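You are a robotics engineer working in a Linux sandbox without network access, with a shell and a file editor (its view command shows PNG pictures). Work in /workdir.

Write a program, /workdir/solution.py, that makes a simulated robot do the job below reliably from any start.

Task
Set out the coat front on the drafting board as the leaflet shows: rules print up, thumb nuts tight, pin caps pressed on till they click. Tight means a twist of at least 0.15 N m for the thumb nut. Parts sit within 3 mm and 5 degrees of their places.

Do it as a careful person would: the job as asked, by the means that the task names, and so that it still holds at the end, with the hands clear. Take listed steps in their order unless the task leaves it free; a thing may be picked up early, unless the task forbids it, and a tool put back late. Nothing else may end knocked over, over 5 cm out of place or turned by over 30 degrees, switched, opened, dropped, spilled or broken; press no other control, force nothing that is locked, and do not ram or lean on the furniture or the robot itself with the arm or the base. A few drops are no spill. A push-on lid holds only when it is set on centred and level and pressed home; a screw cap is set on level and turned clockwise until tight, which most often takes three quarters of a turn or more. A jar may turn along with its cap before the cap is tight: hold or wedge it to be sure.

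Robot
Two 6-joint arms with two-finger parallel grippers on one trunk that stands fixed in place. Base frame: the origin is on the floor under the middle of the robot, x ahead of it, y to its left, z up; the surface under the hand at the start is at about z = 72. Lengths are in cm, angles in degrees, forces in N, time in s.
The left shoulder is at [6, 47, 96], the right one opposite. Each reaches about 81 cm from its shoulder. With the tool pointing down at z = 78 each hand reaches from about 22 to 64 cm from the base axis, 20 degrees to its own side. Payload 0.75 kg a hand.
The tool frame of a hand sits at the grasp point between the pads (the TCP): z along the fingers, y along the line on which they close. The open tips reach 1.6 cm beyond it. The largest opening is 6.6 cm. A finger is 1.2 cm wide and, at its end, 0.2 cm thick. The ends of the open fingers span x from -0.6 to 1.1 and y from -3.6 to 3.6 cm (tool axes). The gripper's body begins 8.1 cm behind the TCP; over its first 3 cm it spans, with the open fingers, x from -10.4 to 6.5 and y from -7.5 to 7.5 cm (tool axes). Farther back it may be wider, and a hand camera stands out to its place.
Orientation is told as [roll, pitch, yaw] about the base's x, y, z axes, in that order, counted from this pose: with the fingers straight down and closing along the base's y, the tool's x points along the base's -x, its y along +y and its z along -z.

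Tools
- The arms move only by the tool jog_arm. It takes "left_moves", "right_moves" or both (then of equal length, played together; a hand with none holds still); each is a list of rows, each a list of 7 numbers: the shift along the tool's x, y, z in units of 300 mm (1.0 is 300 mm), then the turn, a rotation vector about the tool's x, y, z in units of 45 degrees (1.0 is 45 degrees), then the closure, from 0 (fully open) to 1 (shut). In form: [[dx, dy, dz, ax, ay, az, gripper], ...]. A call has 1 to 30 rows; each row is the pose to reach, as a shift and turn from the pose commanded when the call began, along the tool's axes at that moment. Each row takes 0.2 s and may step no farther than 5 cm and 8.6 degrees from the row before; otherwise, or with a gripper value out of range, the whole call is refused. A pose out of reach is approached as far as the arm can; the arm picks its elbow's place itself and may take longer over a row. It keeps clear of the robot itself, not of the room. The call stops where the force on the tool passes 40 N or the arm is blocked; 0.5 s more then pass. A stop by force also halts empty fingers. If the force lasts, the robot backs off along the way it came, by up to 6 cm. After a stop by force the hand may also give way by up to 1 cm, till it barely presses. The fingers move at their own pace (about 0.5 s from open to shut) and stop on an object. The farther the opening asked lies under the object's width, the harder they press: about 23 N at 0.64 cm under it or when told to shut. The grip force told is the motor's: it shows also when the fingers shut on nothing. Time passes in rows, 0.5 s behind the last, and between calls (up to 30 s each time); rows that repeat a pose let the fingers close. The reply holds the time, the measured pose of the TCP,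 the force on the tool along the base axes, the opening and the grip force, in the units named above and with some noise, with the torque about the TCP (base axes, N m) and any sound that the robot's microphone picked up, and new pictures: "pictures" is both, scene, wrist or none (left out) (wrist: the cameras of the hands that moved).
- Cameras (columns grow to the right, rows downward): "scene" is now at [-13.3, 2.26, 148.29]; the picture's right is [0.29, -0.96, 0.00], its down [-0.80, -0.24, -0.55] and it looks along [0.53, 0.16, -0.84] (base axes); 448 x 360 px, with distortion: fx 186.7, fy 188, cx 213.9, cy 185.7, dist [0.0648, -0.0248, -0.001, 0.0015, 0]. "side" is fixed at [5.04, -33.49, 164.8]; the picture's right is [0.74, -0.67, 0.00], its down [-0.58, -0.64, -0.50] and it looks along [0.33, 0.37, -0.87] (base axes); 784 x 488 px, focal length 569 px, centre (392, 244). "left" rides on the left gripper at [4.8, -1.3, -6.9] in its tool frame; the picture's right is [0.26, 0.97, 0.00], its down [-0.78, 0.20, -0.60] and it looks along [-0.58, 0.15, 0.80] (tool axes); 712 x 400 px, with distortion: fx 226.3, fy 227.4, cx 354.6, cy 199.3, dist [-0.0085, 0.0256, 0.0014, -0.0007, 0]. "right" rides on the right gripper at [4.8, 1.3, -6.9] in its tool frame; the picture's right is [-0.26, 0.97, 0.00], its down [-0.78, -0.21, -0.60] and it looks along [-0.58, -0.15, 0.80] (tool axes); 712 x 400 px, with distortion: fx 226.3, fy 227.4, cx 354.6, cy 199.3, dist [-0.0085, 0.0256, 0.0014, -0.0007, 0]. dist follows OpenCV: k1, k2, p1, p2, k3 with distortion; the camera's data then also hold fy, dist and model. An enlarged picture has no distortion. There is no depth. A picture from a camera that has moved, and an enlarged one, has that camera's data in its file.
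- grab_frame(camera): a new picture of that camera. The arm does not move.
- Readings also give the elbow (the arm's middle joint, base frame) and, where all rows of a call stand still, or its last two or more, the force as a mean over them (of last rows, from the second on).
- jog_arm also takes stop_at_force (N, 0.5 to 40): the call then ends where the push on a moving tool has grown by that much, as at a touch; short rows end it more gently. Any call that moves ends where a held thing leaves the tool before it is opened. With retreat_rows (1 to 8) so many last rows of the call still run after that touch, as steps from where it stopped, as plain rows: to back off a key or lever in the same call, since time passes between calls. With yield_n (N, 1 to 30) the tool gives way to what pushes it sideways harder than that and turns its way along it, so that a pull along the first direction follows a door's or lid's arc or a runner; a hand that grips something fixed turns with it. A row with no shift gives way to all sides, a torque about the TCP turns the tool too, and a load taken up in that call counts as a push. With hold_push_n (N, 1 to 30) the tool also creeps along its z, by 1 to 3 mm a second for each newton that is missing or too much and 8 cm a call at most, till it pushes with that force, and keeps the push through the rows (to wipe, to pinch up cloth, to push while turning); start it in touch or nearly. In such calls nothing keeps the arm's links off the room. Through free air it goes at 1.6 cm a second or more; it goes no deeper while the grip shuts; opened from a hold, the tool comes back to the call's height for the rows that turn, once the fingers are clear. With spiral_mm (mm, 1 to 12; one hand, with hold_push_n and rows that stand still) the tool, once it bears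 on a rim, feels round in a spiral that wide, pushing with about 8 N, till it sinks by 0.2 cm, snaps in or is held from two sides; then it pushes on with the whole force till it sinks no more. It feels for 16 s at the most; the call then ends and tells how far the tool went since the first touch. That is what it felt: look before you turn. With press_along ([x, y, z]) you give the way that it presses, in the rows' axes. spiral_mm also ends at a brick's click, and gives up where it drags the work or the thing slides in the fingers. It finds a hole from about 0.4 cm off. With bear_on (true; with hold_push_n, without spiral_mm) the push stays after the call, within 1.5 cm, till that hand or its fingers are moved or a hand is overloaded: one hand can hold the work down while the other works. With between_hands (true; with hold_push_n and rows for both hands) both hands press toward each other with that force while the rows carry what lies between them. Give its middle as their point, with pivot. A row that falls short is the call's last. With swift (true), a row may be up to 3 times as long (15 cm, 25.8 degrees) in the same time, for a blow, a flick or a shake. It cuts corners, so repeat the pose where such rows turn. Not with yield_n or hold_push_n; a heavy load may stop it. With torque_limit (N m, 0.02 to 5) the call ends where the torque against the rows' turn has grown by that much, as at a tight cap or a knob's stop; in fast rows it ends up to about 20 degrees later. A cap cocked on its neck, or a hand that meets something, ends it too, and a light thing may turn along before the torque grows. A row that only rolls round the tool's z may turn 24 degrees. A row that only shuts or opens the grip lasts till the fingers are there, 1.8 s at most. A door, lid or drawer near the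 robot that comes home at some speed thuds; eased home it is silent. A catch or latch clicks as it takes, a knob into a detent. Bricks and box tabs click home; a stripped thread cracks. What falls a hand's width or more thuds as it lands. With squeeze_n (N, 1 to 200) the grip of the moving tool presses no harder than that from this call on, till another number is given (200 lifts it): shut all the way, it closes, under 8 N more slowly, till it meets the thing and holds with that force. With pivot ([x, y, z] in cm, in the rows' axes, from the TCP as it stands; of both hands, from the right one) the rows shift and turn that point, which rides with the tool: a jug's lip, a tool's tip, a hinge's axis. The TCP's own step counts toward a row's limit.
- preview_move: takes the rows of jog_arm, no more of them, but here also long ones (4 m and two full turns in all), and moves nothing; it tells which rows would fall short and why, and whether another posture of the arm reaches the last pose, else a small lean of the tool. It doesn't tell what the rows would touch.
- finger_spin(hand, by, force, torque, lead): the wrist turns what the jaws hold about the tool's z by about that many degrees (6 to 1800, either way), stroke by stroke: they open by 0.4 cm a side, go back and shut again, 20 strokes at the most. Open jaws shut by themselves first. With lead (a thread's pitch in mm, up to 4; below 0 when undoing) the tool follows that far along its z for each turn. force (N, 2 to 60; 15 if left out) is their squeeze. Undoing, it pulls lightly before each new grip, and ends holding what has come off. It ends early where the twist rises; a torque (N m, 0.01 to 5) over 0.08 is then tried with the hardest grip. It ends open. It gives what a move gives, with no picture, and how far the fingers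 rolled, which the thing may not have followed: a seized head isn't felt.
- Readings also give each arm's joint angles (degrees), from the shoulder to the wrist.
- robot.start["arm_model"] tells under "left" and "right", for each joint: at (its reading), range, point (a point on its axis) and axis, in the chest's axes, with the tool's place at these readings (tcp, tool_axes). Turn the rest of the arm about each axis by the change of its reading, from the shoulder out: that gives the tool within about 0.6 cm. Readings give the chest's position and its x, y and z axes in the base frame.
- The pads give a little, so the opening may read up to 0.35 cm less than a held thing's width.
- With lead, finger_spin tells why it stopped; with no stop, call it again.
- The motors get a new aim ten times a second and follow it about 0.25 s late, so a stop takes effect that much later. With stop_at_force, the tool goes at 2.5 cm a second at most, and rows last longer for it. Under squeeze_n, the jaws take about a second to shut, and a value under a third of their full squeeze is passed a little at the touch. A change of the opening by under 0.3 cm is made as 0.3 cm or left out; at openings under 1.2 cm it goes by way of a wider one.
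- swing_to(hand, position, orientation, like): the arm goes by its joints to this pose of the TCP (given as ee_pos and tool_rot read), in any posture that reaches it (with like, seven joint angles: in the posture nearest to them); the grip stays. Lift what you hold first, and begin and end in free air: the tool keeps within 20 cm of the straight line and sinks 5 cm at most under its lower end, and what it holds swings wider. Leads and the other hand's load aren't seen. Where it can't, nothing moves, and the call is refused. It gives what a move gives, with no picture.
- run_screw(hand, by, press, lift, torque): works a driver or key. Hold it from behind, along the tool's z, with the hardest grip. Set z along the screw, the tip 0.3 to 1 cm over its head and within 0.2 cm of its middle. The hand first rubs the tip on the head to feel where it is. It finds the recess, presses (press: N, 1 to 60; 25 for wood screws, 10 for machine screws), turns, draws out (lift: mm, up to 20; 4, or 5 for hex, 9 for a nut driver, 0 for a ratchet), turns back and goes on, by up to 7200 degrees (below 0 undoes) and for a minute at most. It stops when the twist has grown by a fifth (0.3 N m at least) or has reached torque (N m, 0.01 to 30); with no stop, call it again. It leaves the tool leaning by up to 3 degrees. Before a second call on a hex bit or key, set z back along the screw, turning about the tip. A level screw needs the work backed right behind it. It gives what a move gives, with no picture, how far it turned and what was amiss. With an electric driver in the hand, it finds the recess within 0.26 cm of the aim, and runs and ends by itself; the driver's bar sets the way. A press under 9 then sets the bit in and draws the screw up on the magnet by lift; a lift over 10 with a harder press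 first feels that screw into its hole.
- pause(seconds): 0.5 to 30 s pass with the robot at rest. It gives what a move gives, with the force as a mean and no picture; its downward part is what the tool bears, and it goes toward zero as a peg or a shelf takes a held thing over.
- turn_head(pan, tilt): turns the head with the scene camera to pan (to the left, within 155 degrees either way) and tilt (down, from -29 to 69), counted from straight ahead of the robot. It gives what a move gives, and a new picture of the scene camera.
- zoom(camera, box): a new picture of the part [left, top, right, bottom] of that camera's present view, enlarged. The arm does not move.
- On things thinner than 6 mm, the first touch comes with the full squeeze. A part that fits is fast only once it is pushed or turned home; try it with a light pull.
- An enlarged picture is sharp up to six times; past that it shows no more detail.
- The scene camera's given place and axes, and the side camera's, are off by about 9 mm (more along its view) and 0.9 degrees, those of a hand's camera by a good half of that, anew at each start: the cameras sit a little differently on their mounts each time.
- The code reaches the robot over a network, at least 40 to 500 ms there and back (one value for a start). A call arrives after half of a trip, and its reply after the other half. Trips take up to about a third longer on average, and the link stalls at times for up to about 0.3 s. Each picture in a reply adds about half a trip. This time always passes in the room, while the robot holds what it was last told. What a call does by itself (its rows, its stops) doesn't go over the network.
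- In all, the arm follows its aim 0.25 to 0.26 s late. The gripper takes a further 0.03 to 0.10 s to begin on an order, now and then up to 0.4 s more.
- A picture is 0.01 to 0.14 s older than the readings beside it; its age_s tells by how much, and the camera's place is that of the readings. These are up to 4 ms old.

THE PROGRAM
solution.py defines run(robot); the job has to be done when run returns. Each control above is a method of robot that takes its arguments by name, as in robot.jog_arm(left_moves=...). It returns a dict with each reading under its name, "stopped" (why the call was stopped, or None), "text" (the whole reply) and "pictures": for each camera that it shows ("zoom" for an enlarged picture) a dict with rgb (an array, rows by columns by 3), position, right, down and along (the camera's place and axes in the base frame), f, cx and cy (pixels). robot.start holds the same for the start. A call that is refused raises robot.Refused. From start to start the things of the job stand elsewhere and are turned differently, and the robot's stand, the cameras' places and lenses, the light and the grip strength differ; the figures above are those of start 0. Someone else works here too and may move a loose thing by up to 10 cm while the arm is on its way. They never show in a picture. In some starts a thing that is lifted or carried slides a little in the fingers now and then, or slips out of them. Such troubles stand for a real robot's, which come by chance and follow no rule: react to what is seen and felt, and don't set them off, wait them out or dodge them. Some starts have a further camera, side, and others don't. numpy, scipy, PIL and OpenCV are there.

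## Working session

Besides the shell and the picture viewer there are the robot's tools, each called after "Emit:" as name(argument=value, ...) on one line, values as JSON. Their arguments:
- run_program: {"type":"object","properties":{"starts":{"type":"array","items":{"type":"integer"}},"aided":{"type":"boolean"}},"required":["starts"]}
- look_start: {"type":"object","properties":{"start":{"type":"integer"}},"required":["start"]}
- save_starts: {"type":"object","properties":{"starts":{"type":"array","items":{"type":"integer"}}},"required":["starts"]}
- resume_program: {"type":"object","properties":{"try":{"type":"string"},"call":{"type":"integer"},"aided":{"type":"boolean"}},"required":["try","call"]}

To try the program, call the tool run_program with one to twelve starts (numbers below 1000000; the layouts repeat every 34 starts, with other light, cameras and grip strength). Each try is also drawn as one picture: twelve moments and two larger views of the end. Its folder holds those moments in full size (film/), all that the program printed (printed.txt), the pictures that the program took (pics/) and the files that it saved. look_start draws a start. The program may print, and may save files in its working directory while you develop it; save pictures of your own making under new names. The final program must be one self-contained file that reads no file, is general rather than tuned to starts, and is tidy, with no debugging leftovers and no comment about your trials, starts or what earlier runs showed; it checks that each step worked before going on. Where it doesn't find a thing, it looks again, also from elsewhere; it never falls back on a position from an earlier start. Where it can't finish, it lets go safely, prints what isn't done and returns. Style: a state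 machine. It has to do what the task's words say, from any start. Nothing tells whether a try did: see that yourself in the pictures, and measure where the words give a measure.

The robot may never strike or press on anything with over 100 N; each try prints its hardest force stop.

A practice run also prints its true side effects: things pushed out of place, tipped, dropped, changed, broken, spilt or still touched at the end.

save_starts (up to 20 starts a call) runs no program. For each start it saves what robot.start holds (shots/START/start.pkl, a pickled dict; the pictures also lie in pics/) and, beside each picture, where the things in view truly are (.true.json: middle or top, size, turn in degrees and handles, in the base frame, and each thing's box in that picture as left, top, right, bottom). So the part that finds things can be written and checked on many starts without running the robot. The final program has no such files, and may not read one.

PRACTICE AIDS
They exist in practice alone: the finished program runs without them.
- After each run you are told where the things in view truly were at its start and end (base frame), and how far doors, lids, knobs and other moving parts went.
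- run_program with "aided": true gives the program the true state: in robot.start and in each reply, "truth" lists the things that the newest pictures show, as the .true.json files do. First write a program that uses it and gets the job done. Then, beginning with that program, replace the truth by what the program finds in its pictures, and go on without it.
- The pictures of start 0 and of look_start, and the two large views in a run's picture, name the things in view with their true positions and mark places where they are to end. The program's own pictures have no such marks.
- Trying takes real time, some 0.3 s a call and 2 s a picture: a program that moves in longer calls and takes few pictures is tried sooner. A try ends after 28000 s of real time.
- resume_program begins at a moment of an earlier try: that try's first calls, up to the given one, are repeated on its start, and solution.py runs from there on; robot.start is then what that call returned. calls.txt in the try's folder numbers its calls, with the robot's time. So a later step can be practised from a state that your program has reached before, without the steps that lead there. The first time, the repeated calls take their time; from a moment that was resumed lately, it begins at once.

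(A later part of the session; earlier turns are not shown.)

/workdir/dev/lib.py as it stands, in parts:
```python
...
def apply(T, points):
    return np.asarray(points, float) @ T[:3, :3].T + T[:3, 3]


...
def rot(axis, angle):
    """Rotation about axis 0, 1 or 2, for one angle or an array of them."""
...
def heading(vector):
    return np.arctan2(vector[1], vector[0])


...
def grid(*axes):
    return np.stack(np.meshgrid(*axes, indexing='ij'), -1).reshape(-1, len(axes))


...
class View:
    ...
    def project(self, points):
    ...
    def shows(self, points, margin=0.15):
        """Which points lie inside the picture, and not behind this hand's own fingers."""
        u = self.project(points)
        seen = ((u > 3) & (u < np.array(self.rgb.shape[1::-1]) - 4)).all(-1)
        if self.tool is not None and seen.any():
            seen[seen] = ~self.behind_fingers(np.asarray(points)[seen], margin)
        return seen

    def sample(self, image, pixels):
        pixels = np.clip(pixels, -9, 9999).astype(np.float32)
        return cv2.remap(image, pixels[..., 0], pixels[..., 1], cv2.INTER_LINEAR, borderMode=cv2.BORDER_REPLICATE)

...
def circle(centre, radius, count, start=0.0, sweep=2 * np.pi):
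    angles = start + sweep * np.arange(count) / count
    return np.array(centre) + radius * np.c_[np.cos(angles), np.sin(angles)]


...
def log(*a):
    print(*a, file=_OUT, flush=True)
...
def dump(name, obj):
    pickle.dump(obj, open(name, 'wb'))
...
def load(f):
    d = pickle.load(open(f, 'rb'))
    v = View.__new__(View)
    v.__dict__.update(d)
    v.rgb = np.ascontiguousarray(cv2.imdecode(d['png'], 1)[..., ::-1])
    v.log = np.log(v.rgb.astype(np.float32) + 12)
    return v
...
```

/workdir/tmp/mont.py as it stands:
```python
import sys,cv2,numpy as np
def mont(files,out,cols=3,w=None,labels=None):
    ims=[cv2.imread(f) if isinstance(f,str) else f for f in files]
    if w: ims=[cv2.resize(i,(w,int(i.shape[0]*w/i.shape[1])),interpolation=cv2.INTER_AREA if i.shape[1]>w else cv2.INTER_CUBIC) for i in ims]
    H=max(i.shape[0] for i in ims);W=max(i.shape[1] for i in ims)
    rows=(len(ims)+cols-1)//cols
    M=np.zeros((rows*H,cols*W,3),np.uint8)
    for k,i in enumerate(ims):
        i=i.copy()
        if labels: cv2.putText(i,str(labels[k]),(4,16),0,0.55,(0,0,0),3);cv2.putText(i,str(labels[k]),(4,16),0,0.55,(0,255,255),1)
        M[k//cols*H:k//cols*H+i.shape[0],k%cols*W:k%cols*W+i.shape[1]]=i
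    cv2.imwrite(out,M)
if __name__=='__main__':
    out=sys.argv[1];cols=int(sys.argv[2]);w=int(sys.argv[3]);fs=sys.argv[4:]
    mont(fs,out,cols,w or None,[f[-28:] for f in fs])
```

```bash
cd /workdir; for d in runs/013*; do echo $d; grep -E "^board|x \[" $d/out.txt | cut -c1-200; grep cal $d/out.txt | awk '{printf "%s:%s/%s ",$4,$6,$5}'; echo; done; du -sh runs; df -h . | tail -1
```

```text
runs/013_start11
board 553 548 [44.66 10.67 73.16] -178.38355835112648
right x [-0.08  0.81 -0.33  0.02 -1.72 -4.48] [ 2.67 -0.67  4.18 -0.11  0.01 -0.38] [-1.03  0.25  0.57  0.08 -0.59 -0.04] 
left x [ 0.35 -0.44  0.09 -1.75 -2.59  0.32] [-0.62 -2.59  1.15 -0.45 -0.11 -0.05] [-4.2   0.19 -0.63  0.12  0.2   0.22] 
0:361/393 0:353/367 0:348/352 0:387/389 0:389/396 0:279/283 0:313/324 0:441/547 0:392/470 0:399/442 0:328/359 0:408/468 0:300/389 0:391/396 0:336/336 0:492/503 0:377/477 0:370/376 0:419/423 0:297/298 0:391/402 0:357/357 0:494/539 0:396/411 0:446/553 0:350/411 0:452/457 0:317/318 
runs/013_start19
board 553 546 [51.84  5.5  75.84] -91.87593088637193
right x [ 0.42 -0.4   0.26 -3.22  0.13  1.04] [-3.61  6.88  1.4  -0.04 -0.42 -0.17] [-6.73 -1.02  1.34 -0.42  0.23  0.27] 
left x [-0.96 -0.39  0.26  3.5  -0.26 -1.47] [ 4.13 -1.14  5.95  0.07 -0.12 -0.25] [-0.68 -7.67 -0.31  0.36  0.19 -0.62] 
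0:404/420 0:389/414 0:430/448 0:456/509 0:442/444 0:373/378 0:342/343 0:379/380 0:447/464 0:482/491 0:499/521 0:381/389 0:434/435 0:363/376 0:359/364 0:412/420 0:444/464 0:433/441 0:447/465 0:387/392 0:381/387 0:391/408 0:394/524 0:435/442 0:375/379 0:395/435 0:391/404 0:386/386 
runs/013_start2
board 553 549 [43.63 13.14 74.43] -5.933699927729273
right x [ 0.37  0.09 -0.39 -0.3  -0.48 -0.77] [ 1.31  0.23  7.31 -0.25  0.32  0.17] [ 1.52  4.52  0.27 -0.05  0.1   0.24] 
left x [ 0.14  0.05  0.07  0.9  -1.5  -0.95] [-1.63  0.76 -9.32  0.17 -0.2  -0.19] [-9.36  4.57  0.18  0.2  -0.13  0.08] 
11:336/339 0:489/508 0:216/217 0:386/390 0:259/259 0:396/400 0:517/520 0:315/316 0:427/442 0:480/509 0:378/383 0:394/399 0:316/322 0:358/358 0:293/302 0:341/350 0:482/490 0:435/435 0:417/431 0:426/428 0:455/455 0:309/372 0:496/519 0:451/553 0:315/316 0:355/355 0:424/426 0:456/480 
runs/013_start21
board 553 545 [39.43 20.52 74.06] -87.90318605986177
right x [ 0.94  0.26 -0.44 -3.12  1.78  0.22] [-2.6  -0.81 -4.45  0.1   0.17  0.2 ] [21.12  2.15 -0.58 -0.24  0.02  0.6 ] 
left x [ 0.21  0.41  0.07  0.89 -1.31 -2.96] [  1.17   1.97 -11.98  -0.07  -0.54  -0.65] [ 4.29 -3.45  0.19  0.06 -0.43  0.14] 
0:384/440 0:419/499 0:423/501 0:517/530 0:420/512 0:401/485 0:387/483 0:393/461 0:344/378 0:415/446 0:415/427 0:289/306 0:367/374 0:254/256 0:356/358 0:437/446 0:393/396 0:389/391 0:384/425 0:427/428 0:334/401 0:384/473 0:398/404 0:496/499 0:377/379 0:465/471 0:324/360 0:414/517 
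runs/013_start28
board 553 549 [41.45 13.67 74.37] -92.28155745046715
right x [-0.28 -0.33  0.29 -2.12 -1.51  0.77] [ 1.47 -0.17 11.95  0.18 -0.23 -0.14] [-30.06 -20.29   0.31  -0.07   0.22  -0.18] 
left x [-1.27 -0.23  0.08  2.9   0.98 -0.73] [-1.43  1.42  2.47  0.11  0.43  0.29] [ -3.59 -23.41  -0.69   0.22   0.16  -0.81] 
0:346/363 0:400/408 0:485/487 0:205/206 0:549/553 0:460/463 0:475/490 0:352/359 0:450/451 0:301/304 0:295/309 0:465/481 0:297/298 0:312/323 0:359/364 0:370/371 0:467/471 0:215/219 0:310/316 0:484/501 0:289/292 0:448/468 0:383/405 0:359/458 0:334/398 0:502/508 0:441/449 0:378/430 
runs/013_start3
board 553 546 [45.96 17.05 75.37] -95.18777008000583
right x [-0.42  0.19 -0.59  3.78 -1.68 -0.7 ] [-2.23 -2.36 -1.37  0.38  0.55  0.39] [ 0.6  -3.64  0.03  0.21  0.09 -0.27] 
left x [ 1.06  0.15  0.21 -3.85 -1.55 -1.47] [ 3.66  0.93 -7.37  0.15  0.18 -0.04] [-1.97  2.25  0.01 -0.3  -0.3   0.68] 
0:379/392 0:441/455 0:509/528 0:407/423 0:288/290 0:417/462 0:443/446 0:453/470 0:447/457 0:431/440 0:446/448 0:360/371 0:336/338 0:498/508 0:420/434 0:424/428 0:315/316 0:401/403 0:403/404 0:438/438 0:336/338 0:406/439 0:373/422 0:443/445 0:404/412 0:482/486 0:423/424 0:426/441 
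runs/013_start4
board 553 549 [57.42 11.2  73.27] 83.98281367358473
right x [ 0.17  0.2  -0.09 -1.53 -1.18  2.95] [ 0.81  2.69  3.3  -0.06 -0.45 -0.14] [10.55 -1.11 -0.73 -0.02 -0.25  0.11] 
left x [-0.13  0.27 -0.52  0.43 -0.72  1.93] [ 2.71  5.13  5.5  -0.41  0.04  0.13] [11.89 -4.76 -0.98 -0.06 -0.02 -0.08] 
6:377/385 0:404/413 0:512/535 0:452/470 0:354/371 0:389/409 0:423/424 0:432/438 0:380/416 0:408/431 0:343/343 0:388/389 0:320/344 0:311/313 6:381/396 0:459/462 0:428/435 0:156/166 0:356/374 0:387/389 0:445/449 0:412/420 0:310/312 0:330/330 0:405/425 0:273/274 0:374/374 0:377/418 
runs/013_start8
board 553 548 [48.61 21.26 73.58] -2.277766955830846
right x [-0.7   0.28 -0.34  1.84 -0.95 -0.33] [ 3.91 -3.51 -1.08  0.32 -0.73 -0.63] [-15.8  -11.5   -1.04   0.18  -0.18  -0.45] 
left x [-0.36 -0.09 -0.19  0.23 -2.26 -0.84] [-4.51 -1.1  -0.62 -0.39 -0.17 -0.12] [ -9.04 -10.55  -1.35   0.07  -0.01  -0.23] 
0:447/465 0:444/457 0:315/317 0:395/427 0:359/361 0:398/436 0:359/361 0:404/409 0:285/287 0:512/524 0:456/466 0:472/483 0:417/419 0:491/499 4:344/347 0:460/462 0:392/397 0:346/362 0:390/408 24:373/538 0:354/413 0:438/443 0:343/343 0:438/444 0:245/268 0:330/361 0:325/364 0:391/391 
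555M	runs
/dev/vda        252G  2.1G   80G   3% /
```

```bash
cd /workdir; OFFLINE=1 python3 - <<'E'
import sys; sys.path[:0]=['dev','tmp']
from lib import *
from mont import mont
import glob
ims=[];lab=[]
for s in (2,3,4,19,21,28):
    fs=sorted(glob.glob(f'runs/013_start{s}/v/*survey_right*'))[5:]
    for k,f in enumerate(fs):
        v=load(f);pegs=[t for t in v.things if t[0]=='button peg'];n,T,tilt=pegs[min(k//2,len(pegs)-1)]
        if tilt==0 and k%2: continue
        u=v.project(T[:3,3]).astype(int);x0=np.clip(u[0]-70,0,712-140);y0=np.clip(u[1]-50,0,300)
        ims.append(cv2.resize(v.rgb[y0:y0+100,x0:x0+140,::-1],None,fx=2,fy=2,interpolation=cv2.INTER_CUBIC));lab.append(f'{s} t{tilt}')
mont(ims,'tmp/m1.png',5,labels=lab)
E
```

```text
(no output)
```

View /workdir/tmp/m1.png

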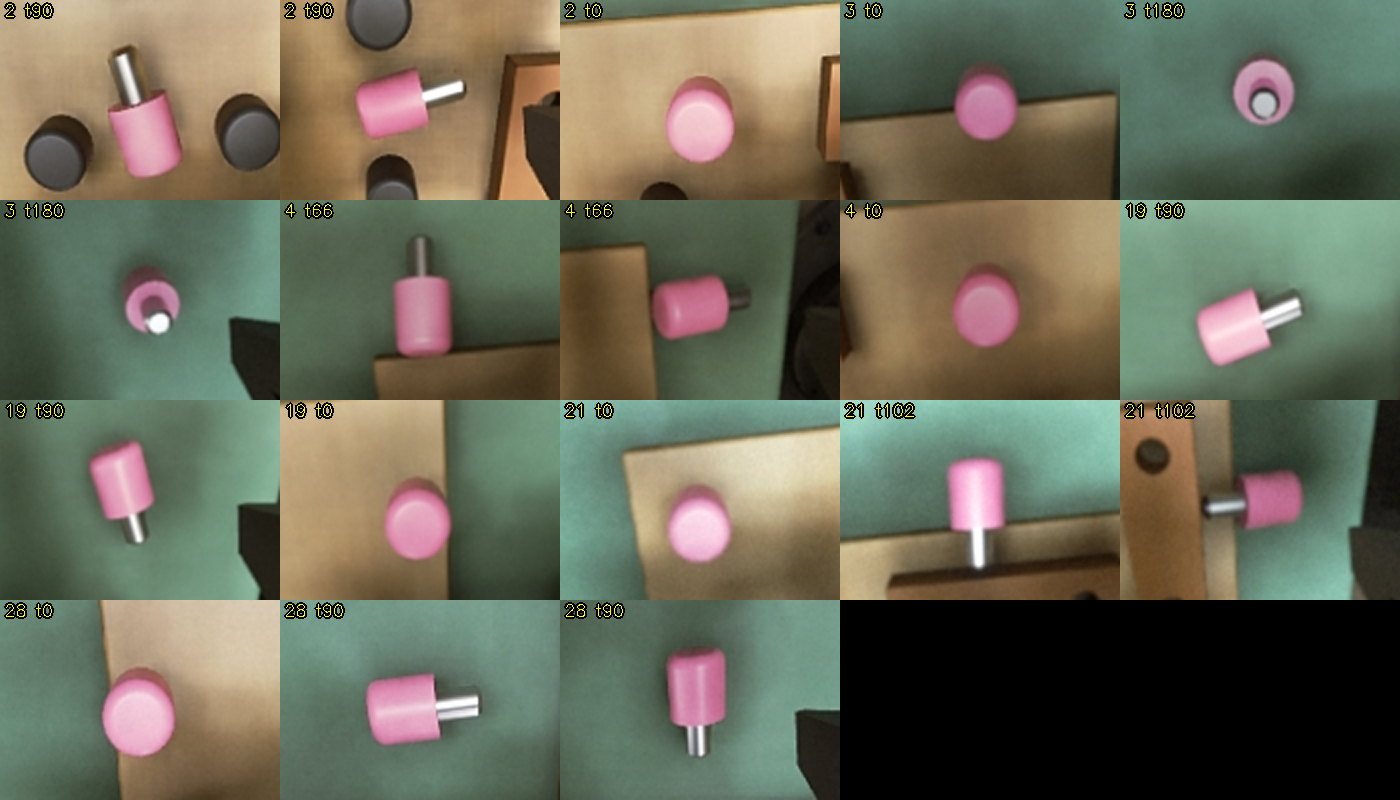

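```bash
cd /workdir; OFFLINE=1 python3 - <<'E'
import sys; sys.path[:0]=['dev','tmp']
from lib import *
import glob,collections
data=collections.defaultdict(list)
for d in sorted(glob.glob('runs/013*')):
    B=pickle.load(open(d+'/cal.pkl','rb'))[0]
    for cam in ('right','left'):
        bc=[]
        for f in sorted(glob.glob(d+f'/v/*cal_{cam}*'))[4:]:
            v=load(f);P=apply(B,grid(np.linspace(-15,15,16),np.linspace(-8,8,8),[0]));P=P[v.shows(P,.4)]
            bc.append(np.median(v.sample(v.rgb,v.project(P)[None])[0],0))
        bc=np.median(bc,0);print(d,cam,bc,np.log(bc/bc[1]))
        for f in sorted(glob.glob(d+f'/v/*survey_{cam}*')):
            v=load(f)
            for n,T,tilt in v.things:
                if 'rule' in n: P=grid(np.linspace(-5,5,20),[-.6,-.3],[.25])
                elif 'nut' in n: P=np.c_[circle((0,0),.8,12),np.full(12,.75)]
                elif 'cap' in n: P=np.c_[circle((0,0),.3,12),np.full(12,.85)]
                elif 'peg' in n and tilt==0: P=np.c_[circle((0,0),.3,12),np.full(12,1.5)]
                elif 'armhole' in n: P=grid(np.linspace(-2,2,9),[-1.8],[.25])
                elif 'board' in n: P=grid(np.linspace(-15,15,16),np.linspace(-8,8,8),[-.2])
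                else: continue
                sets=[(n,P)]
                if 'chest' in n or 'lapel' in n: sets.append(('tray',grid(np.linspace(-7,7,8),[2.5,-2.5],[-1])))
                if 'chest' in n: sets.append(('table',grid(np.linspace(-22,-8,8),[-22,-25],[-1.8])))
                if 'lapel' in n: sets.append(('table',grid(np.linspace(-12,8,8),[17,20],[-1.8])))
                for n,P in sets:
                    P=apply(T,P);ok=v.shows(P,.4)
                    if ok.mean()>.6:
                        c=np.median(v.sample(v.rgb,v.project(P[ok])[None])[0],0);data[n].append(np.r_[c,bc])
pickle.dump(dict(data),open('tmp/col.pkl','wb'))
im=np.full((900,1500,3),255,np.uint8)
for k,(n,c) in enumerate(data.items()):
    c=np.array(c);L=np.log(c[:,:3]+12);Lb=np.log(c[:,3:]+12);ch=lambda L:np.c_[L[:,0]-L[:,1],L[:,2]-L[:,1],L.mean(1)]
    a=ch(L);b=ch(L)-ch(Lb)
    print('%-20s n=%3d raw med %s sd %s | rel med %s sd %s'%(n,len(c),np.median(a,0),a.std(0),np.median(b,0),b.std(0)))
    for p,col in zip(a,c):
        cv2.circle(im,(int(500+p[0]*600),int(300-p[1]*400)),5,[int(x) for x in col[2::-1]],-1)
    m=np.median(a,0);cv2.putText(im,n,(int(500+m[0]*600)+15,int(300-m[1]*400)),0,.5,(0,0,0),1)
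cv2.line(im,(500,0),(500,900),(0,0,0));cv2.line(im,(0,300),(1500,300),(0,0,0))
cv2.imwrite('tmp/m1.png',im)
E
```

```text
runs/013_start11 right [203.  192.5 134. ] [ 0.05  0.   -0.36]
runs/013_start11 left [217.5 203.5 150.5] [ 0.07  0.   -0.3 ]
runs/013_start19 right [210.  196.5 125. ] [ 0.07  0.   -0.45]
runs/013_start19 left [184.5  172.5  117.25] [ 0.07  0.   -0.39]
runs/013_start2 right [226.75 210.5  140.5 ] [ 0.07  0.   -0.4 ]
runs/013_start2 left [243.5  228.75 165.5 ] [ 0.06  0.   -0.32]
runs/013_start21 right [235.   230.5  174.25] [ 0.02  0.   -0.28]
runs/013_start21 left [229.25 216.   175.5 ] [ 0.06  0.   -0.21]
runs/013_start28 right [210.  195.5 128.5] [ 0.07  0.   -0.42]
runs/013_start28 left [239. 216. 159.] [ 0.1   0.   -0.31]
runs/013_start3 right [200. 189. 120.] [ 0.06  0.   -0.45]
runs/013_start3 left [209.75 191.   133.  ] [ 0.09  0.   -0.36]
runs/013_start4 right [185.5 168.   94.5] [ 0.1   0.   -0.58]
runs/013_start4 left [208.   196.75 120.5 ] [ 0.06  0.   -0.49]
runs/013_start8 right [228.  199.5 110.5] [ 0.13  0.   -0.59]
runs/013_start8 left [220.5 198.5 118.5] [ 0.11  0.   -0.52]
chest line rule      n= 45 raw med [ 0.81 -0.1   4.84] sd [0.11 0.06 0.18] | rel med [ 0.74  0.3  -0.39] sd [0.09 0.05 0.13]
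tray                 n= 61 raw med [ 0.18 -0.32  4.98] sd [0.06 0.07 0.21] | rel med [ 0.12  0.06 -0.25] sd [0.05 0.09 0.19]
table                n= 27 raw med [-0.23 -0.16  4.92] sd [0.05 0.05 0.23] | rel med [-0.29  0.24 -0.28] sd [0.04 0.08 0.22]
waist line rule      n= 31 raw med [-0.39  0.34  5.04] sd [0.07 0.07 0.18] | rel med [-0.46  0.77 -0.18] sd [0.06 0.13 0.15]
pocket line rule     n= 52 raw med [ 0.07 -0.62  5.2 ] sd [0.04 0.29 0.22] | rel med [ 0.01 -0.26 -0.01] sd [0.03 0.27 0.18]
armhole template     n= 46 raw med [0.34 0.58 5.13] sd [0.1  0.16 0.21] | rel med [ 0.27  0.97 -0.12] sd [0.09 0.19 0.18]
button peg           n= 37 raw med [0.2  0.07 5.42] sd [0.16 0.07 0.21] | rel med [0.13 0.5  0.13] sd [0.15 0.11 0.19]
thumb nut            n=114 raw med [ 0.25 -1.03  4.67] sd [0.11 0.34 0.42] | rel med [ 0.19 -0.6  -0.56] sd [0.1  0.35 0.41]
pin cap              n= 29 raw med [ 0.02 -0.06  4.35] sd [0.05 0.05 0.28] | rel med [-0.05  0.36 -0.86] sd [0.03 0.05 0.23]
top line rule        n= 23 raw med [ 0.02 -0.04  5.38] sd [0.02 0.02 0.1 ] | rel med [-0.04  0.28  0.13] sd [0.01 0.08 0.07]
lapel rule           n= 21 raw med [-0.54 -0.46  4.83] sd [0.17 0.13 0.22] | rel med [-0.61 -0.13 -0.49] sd [0.17 0.12 0.18]
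long drafting rule   n= 40 raw med [ 0.59 -0.7   4.71] sd [0.04 0.03 0.12] | rel med [ 0.52 -0.38 -0.54] sd [0.03 0.06 0.09]
drafting board       n=  8 raw med [ 0.06 -0.36  5.36] sd [0.03 0.11 0.17] | rel med [-0.01 -0.04 -0.01] sd [0.01 0.1  0.12]
```

View /workdir/tmp/m1.png

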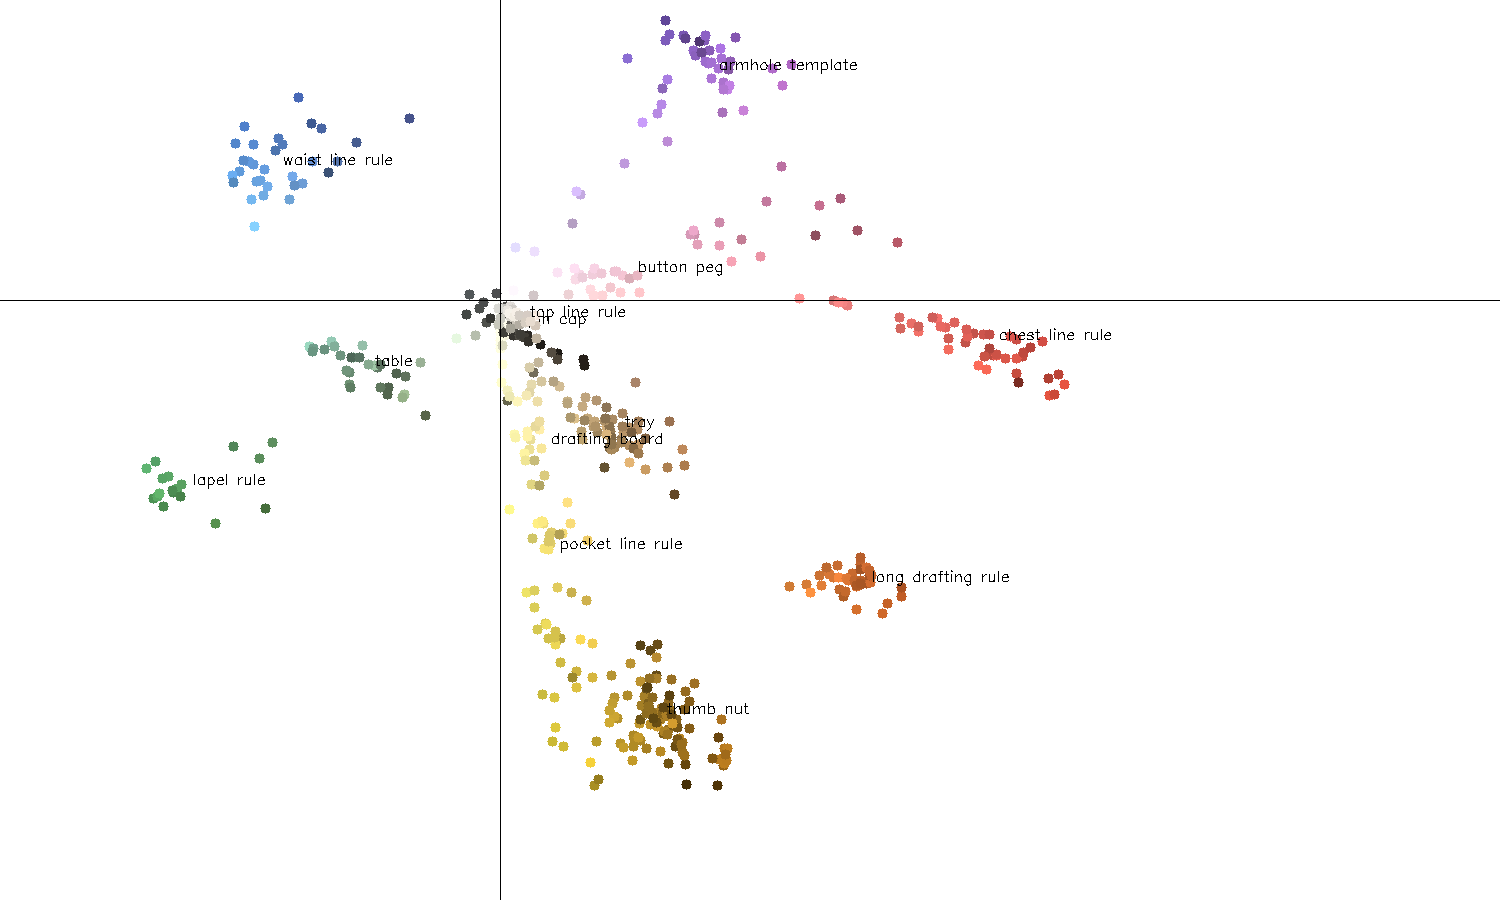

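```bash
cd /workdir; OFFLINE=1 python3 - <<'E'
import sys; sys.path[:0]=['dev','tmp']
from lib import *
from mont import mont
import glob
ims=[]
curve=np.array([(2.1,6.5),(2.6,5.55),(3.3,4.62),(4.1,3.91),(5.4,3.27),(6.3,3.14),(7.4,3.27),(8.5,3.66),(9.6,4.22),(10.7,4.88),(11.8,5.57),(13.5,6.5)])-(7.8,6.5)
for s,k in ((3,4),(28,4),(11,1)):
    v=load(sorted(glob.glob(f'runs/013_start{s}/v/*survey_right*'))[k])
    T=[t[1] for t in v.things if 'armhole' in t[0]][0]
    P=grid(np.arange(4,-4,-.0125),np.arange(-8,8,.0125),[.25]).reshape(640,1280,3)[...,[1,0,2]]
    im=v.sample(v.rgb,v.project(apply(T,P)))[...,::-1].copy()
    c=curve+(0,1.5)
    cv2.polylines(im,[np.int32(np.c_[(c[:,0]+8)*80,(4-c[:,1])*80])],False,(0,255,255),1)
    for x in range(-8,9): cv2.line(im,((x+8)*80,0),((x+8)*80,640),(255,255,255),1)
    for y in range(-4,5): cv2.line(im,(0,(4-y)*80),(1280,(4-y)*80),(255,255,255),1)
    ims.append(im[40:600,40:1240])
mont(ims[:2],'tmp/m1.png',1)
E
```

```text
(no output)
```

View /workdir/tmp/m1.png

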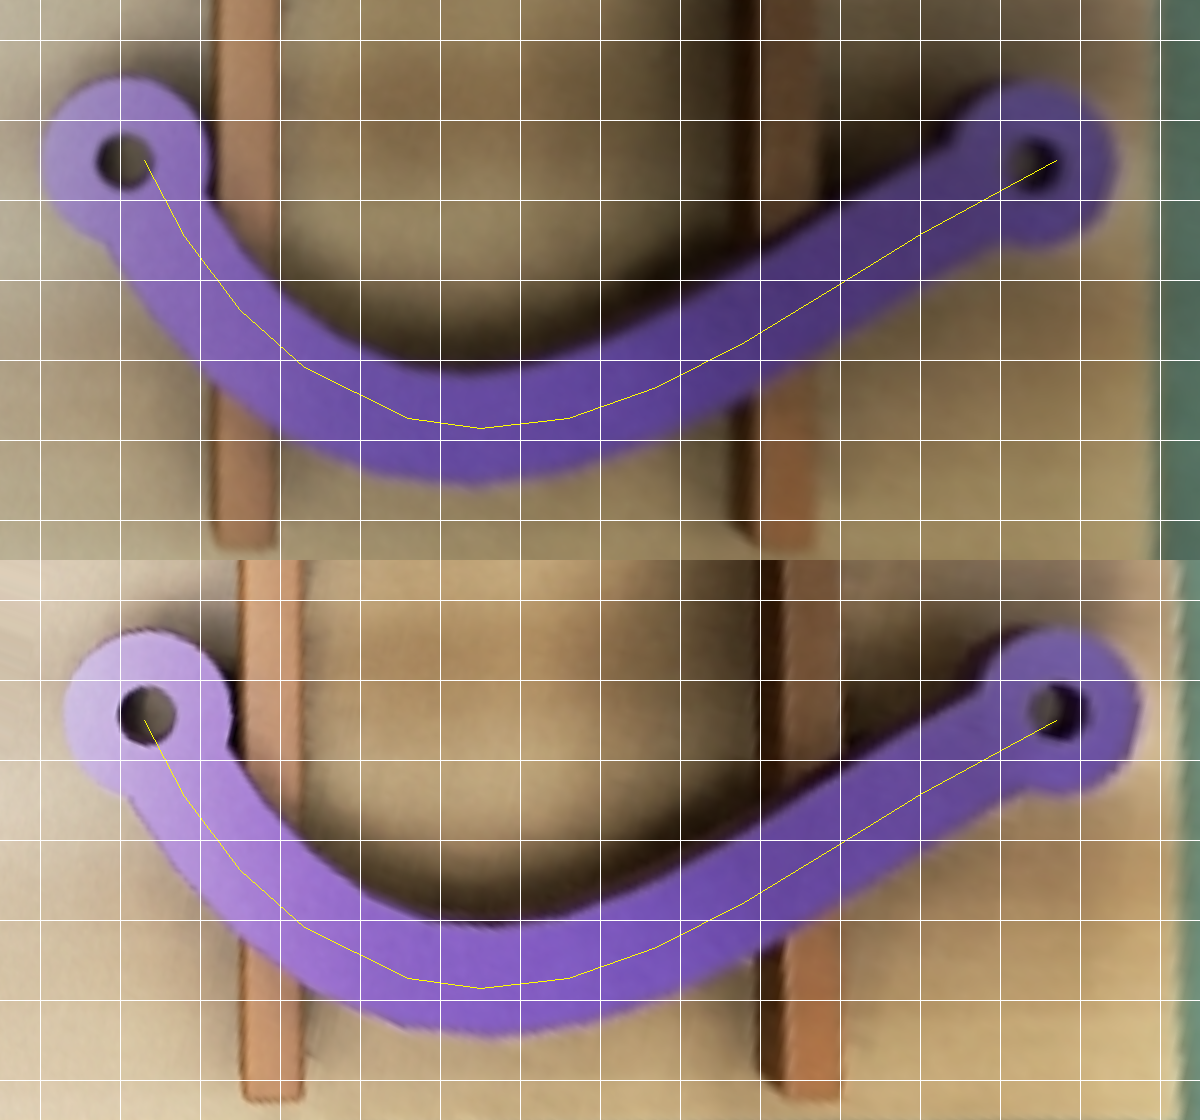

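```bash
cd /workdir; OFFLINE=1 python3 - <<'E'
import sys; sys.path[:0]=['dev','tmp']
from lib import *
from scipy.optimize import least_squares
up=np.array([(235,762),(242,782),(262,815),(300,853),(360,897),(420,919),(490,928),(560,920),(640,893),(720,856),(800,807),(880,755),(960,703)],float)
import glob
v=load(sorted(glob.glob(f'runs/013_start28/v/*survey_right*'))[4]);T=[t[1] for t in v.things if 'armhole' in t[0]][0]
P=grid(np.arange(4,-4,-.0125),np.arange(-8,8,.0125),[.25]).reshape(640,1280,3)[...,[1,0,2]]
im=v.sample(v.rgb,v.project(apply(T,P))).astype(float)
b=im[...,2];m=((b-im[...,1]>12)&(b>.62*cv2.dilate(b*(b-im[...,1]>12),np.ones((21,21))))).astype(np.uint8)
cs,_=cv2.findContours(m,cv2.RETR_CCOMP,cv2.CHAIN_APPROX_NONE);cs=sorted(cs,key=len)[::-1]
xy=lambda c:np.c_[c[:,0,0]/80-8,4-c[:,0,1]/80]
h=sorted([xy(c).mean(0) for c in cs[1:3]],key=lambda p:p[0]);print(h,np.linalg.norm(h[1]-h[0]))
o=(xy(cs[0])-(h[0]+h[1])/2)@rot(2,heading(h[1]-h[0]))[:2,:2]
band=o[np.minimum(np.linalg.norm(o-(5.7,0),axis=1),np.linalg.norm(o+(5.7,0),axis=1))>1.4][::5]
t=np.linspace(0,1,400)[:,None]
def bez(x): return (1-t)**3*[-5.7,0]+3*t*(1-t)**2*x[:2]+3*t*t*(1-t)*x[2:4]+t**3*[5.7,0]
r=least_squares(lambda x:np.linalg.norm(band[:,None]-bez(x),axis=2).min(1)-x[4],[-3.5,-5,1,-3,.7]);print(r.x,r.fun.std(),np.abs(r.fun).max())
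for e in (5.7,-5.7): d=np.linalg.norm(o-(e,0),axis=1);print(np.median(d[d<1.15]))
E
```

```text
[array([-5.67,  1.55]), array([5.75, 1.59])] 11.422975273619116
[-2.17 -6.9   2.73 -1.15  0.7 ] 0.013911386985074879 0.05375526612833548
1.057199032006942
1.0490488559303592
```

```bash
cd /workdir && ls && wc -l src/* dev/* && cat build.py && cat src/10_geometry.py
```

```text
build.py
dev
pics
runs
shots
solution.py
src
start0
tmp
  161 src/10_geometry.py
  128 src/20_view.py
   76 src/30_board.py
  258 src/40_arm.py
   87 src/45_setup.py
   35 src/debug.py
   34 dev/base0.py
   58 dev/base1.py
   30 dev/fr0.py
   40 dev/kin0.py
  745 dev/lib.py
  104 dev/trk0.py
   36 dev/x_survey.py
 1792 total
import sys,glob,re
# build.py [experiment.py | --final]: joins src/NN_*.py into solution.py
text=''.join(open(f).read() for f in sorted(glob.glob('/workdir/src/[0-9]*.py')))
arg=sys.argv[1] if len(sys.argv)>1 else ''
if arg=='--final':
    text=''.join(l for l in text.splitlines(True) if not l.rstrip().endswith('#D'))
else:
    text+=open('/workdir/src/debug.py').read()
    open('/workdir/dev/lib.py','w').write(text)
    if arg: text+='\n'+open(arg).read()
open('/workdir/solution.py','w').write(text)
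compile(text,'solution.py','exec')
print(len(text.splitlines()),'lines')
import cv2
import numpy as np

cv2.setNumThreads(1)

# ----------------------------------------------------------------------------
# Rigid-body helpers (cm, radians; a twist is a shift and a turn in world axes)
# ----------------------------------------------------------------------------

DEG = np.pi / 180
UP = np.array([0.0, 0.0, 1.0])
DOWNWARD = np.diag([-1.0, 1.0, -1.0])


def pose(R=np.eye(3), p=(0, 0, 0)):
    T = np.eye(4)
    T[:3, :3], T[:3, 3] = R, p
    return T


def inv(T):
    return pose(T[:3, :3].T, -T[:3, :3].T @ T[:3, 3])


def apply(T, points):
    return np.asarray(points, float) @ T[:3, :3].T + T[:3, 3]


def turn(vector):
    return cv2.Rodrigues(np.array(vector, float))[0]


def rot(axis, angle):
    """Rotation about axis 0, 1 or 2, for one angle or an array of them."""
    R = np.zeros(np.shape(angle) + (3, 3))
    i, j = (axis + 1) % 3, (axis + 2) % 3
    R[..., axis, axis] = 1
    R[..., i, i] = R[..., j, j] = np.cos(angle)
    R[..., j, i] = np.sin(angle)
    R[..., i, j] = -np.sin(angle)
    return R


def rotvec(R):
    sine = np.array([R[2, 1] - R[1, 2], R[0, 2] - R[2, 0], R[1, 0] - R[0, 1]]) / 2
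    size, cosine = np.linalg.norm(sine), (np.trace(R) - 1) / 2
    if cosine < -0.9:
        return cv2.Rodrigues(np.ascontiguousarray(R))[0].ravel()
    return sine * np.arctan2(size, cosine) / max(size, 1e-12)


def nudged(T, twist):
    return pose(turn(twist[3:]) @ T[:3, :3], T[:3, 3] + twist[:3])


def twist_between(A, B):
    return np.r_[B[:3, 3] - A[:3, 3], rotvec(B[:3, :3] @ A[:3, :3].T)]


def shifted(T, shift):
    return pose(T[:3, :3], T[:3, 3] + shift)


def raised(T, height):
    return shifted(T, height * UP)


def flat(x, y, z, yaw=0.0):
    return pose(rot(2, yaw), (x, y, z))


def heading(vector):
    return np.arctan2(vector[1], vector[0])


def wrap(angle):
    return (angle + np.pi) % (2 * np.pi) - np.pi


def tool_down(yaw, tilt=0.0):
    """Fingers down, their tips swung out by tilt toward the heading yaw."""
    return rot(2, yaw) @ rot(1, -np.asarray(tilt)) @ DOWNWARD


def twists_about(centre, axes, point):
    """Twists at point (columns) for unit shifts along, and turns about, axes through centre."""
    J = np.zeros((6, 6))
    J[:3, :3] = J[3:, 3:] = axes
    J[:3, 3:] = np.cross(axes.T, point - centre).T
    return J


def stiffness(cm, degrees):
    """Information matrix of a pose that is known to within so many cm and degrees."""
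    return np.diag(np.r_[np.ones(3) * cm, np.ones(3) * degrees * DEG] ** -2.0)


# ----------------------------------------------------------------------------
# Arm kinematics. Joints: azimuth, shoulder, elbow, forearm roll, wrist, hand roll
# ----------------------------------------------------------------------------

UPPER_ARM = np.array([5.955, 0.0, 30.0])
FOREARM, HAND = 30.0, 19.97
FLANGE = np.array([[0.0, 0, 1], [0, 1, 0], [-1, 0, 0]])
TIP = 1.6


def forward(shoulder, q):
    """The tool's pose, and a point on and the direction of each joint's axis."""
    base = rot(2, q[0])
    upper = base @ rot(1, q[1])
    fore = upper @ rot(1, q[2] - np.pi / 2) @ rot(0, q[3])
    hand = fore @ rot(1, q[4]) @ rot(0, q[5])
    elbow = shoulder + upper @ UPPER_ARM
    wrist = elbow + FOREARM * fore[:, 0]
    points = np.array([shoulder, shoulder, elbow, wrist, wrist, wrist])
    axes = np.array([UP, base[:, 1], base[:, 1], fore[:, 0], fore[:, 1], hand[:, 0]])
    return pose(hand @ FLANGE, wrist + HAND * hand[:, 0]), points, axes


def inverse(shoulder, T, bend=1.0):
    """Elbow-up joint angles, and the wrist's distance from the shoulder, for one pose or many."""
    d = T[..., :3, 3] - HAND * T[..., :3, 2] - shoulder
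    span, upper = np.linalg.norm(d, axis=-1), np.linalg.norm(UPPER_ARM)
    offset = np.arctan2(UPPER_ARM[0], UPPER_ARM[2])
    fold = np.arccos(np.clip((span ** 2 - upper ** 2 - FOREARM ** 2) / (2 * upper * FOREARM), -1, 1))
    azimuth = np.arctan2(d[..., 1], d[..., 0])
    pitch = (np.arctan2(np.hypot(d[..., 0], d[..., 1]), d[..., 2]) - offset
             - np.arctan2(FOREARM * np.sin(fold), upper + FOREARM * np.cos(fold)))
    fore = rot(2, azimuth) @ rot(1, pitch + fold + offset - np.pi / 2)
    W = np.swapaxes(fore, -1, -2) @ T[..., :3, :3] @ FLANGE.T
    return np.stack([azimuth, pitch, fold + offset,
                     np.arctan2(bend * W[..., 1, 0], -bend * W[..., 2, 0]),
                     bend * np.arccos(np.clip(W[..., 0, 0], -1, 1)),
                     np.arctan2(bend * W[..., 0, 1], bend * W[..., 0, 2])], -1), span


# Sections of a finger: tool z, half its width, and its inner and outer face beyond half the opening.
FINGER = np.array([[-8.1, 2.8, 0.5, 2.7], [-4.5, 2.95, 0.45, 2.6], [-2.0, 1.95, 0.25, 1.7],
                   [0.0, 1.15, 0.1, 0.8], [TIP, 0.55, 0.0, 0.25]])


def finger_section(z):
    return [np.interp(z, FINGER[:, 0], FINGER[:, k]) for k in (1, 2, 3)]


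def grid(*axes):
    return np.stack(np.meshgrid(*axes, indexing='ij'), -1).reshape(-1, len(axes))


def gripper_points(opening):
    """Points on the outside of the gripper, in the tool frame."""
    fingers = []
    for z in (TIP, 1.0, 0.3, -0.5, -1.4, -2.4, -3.4, -4.5):
        half, inner, outer = finger_section(z)
        faces = opening / 2 + np.array([inner, outer])
        fingers.append(grid([-half, 0, half], np.r_[faces, -faces], [z]))
    return np.vstack(fingers + [grid([-3.3, 3.3], np.linspace(-7.5, 7.5, 11), [-8.1]),
                                grid([5.0, 6.6], [-2.5, -1, 1, 2.5], [-6.8, -8.4]),
                                grid([-10.8, -8], [-2.3, 0, 2.3], [-10, -14]),
                                grid([-3.5, 3.5], [-3.5, 3.5], [-12, -22])])
```

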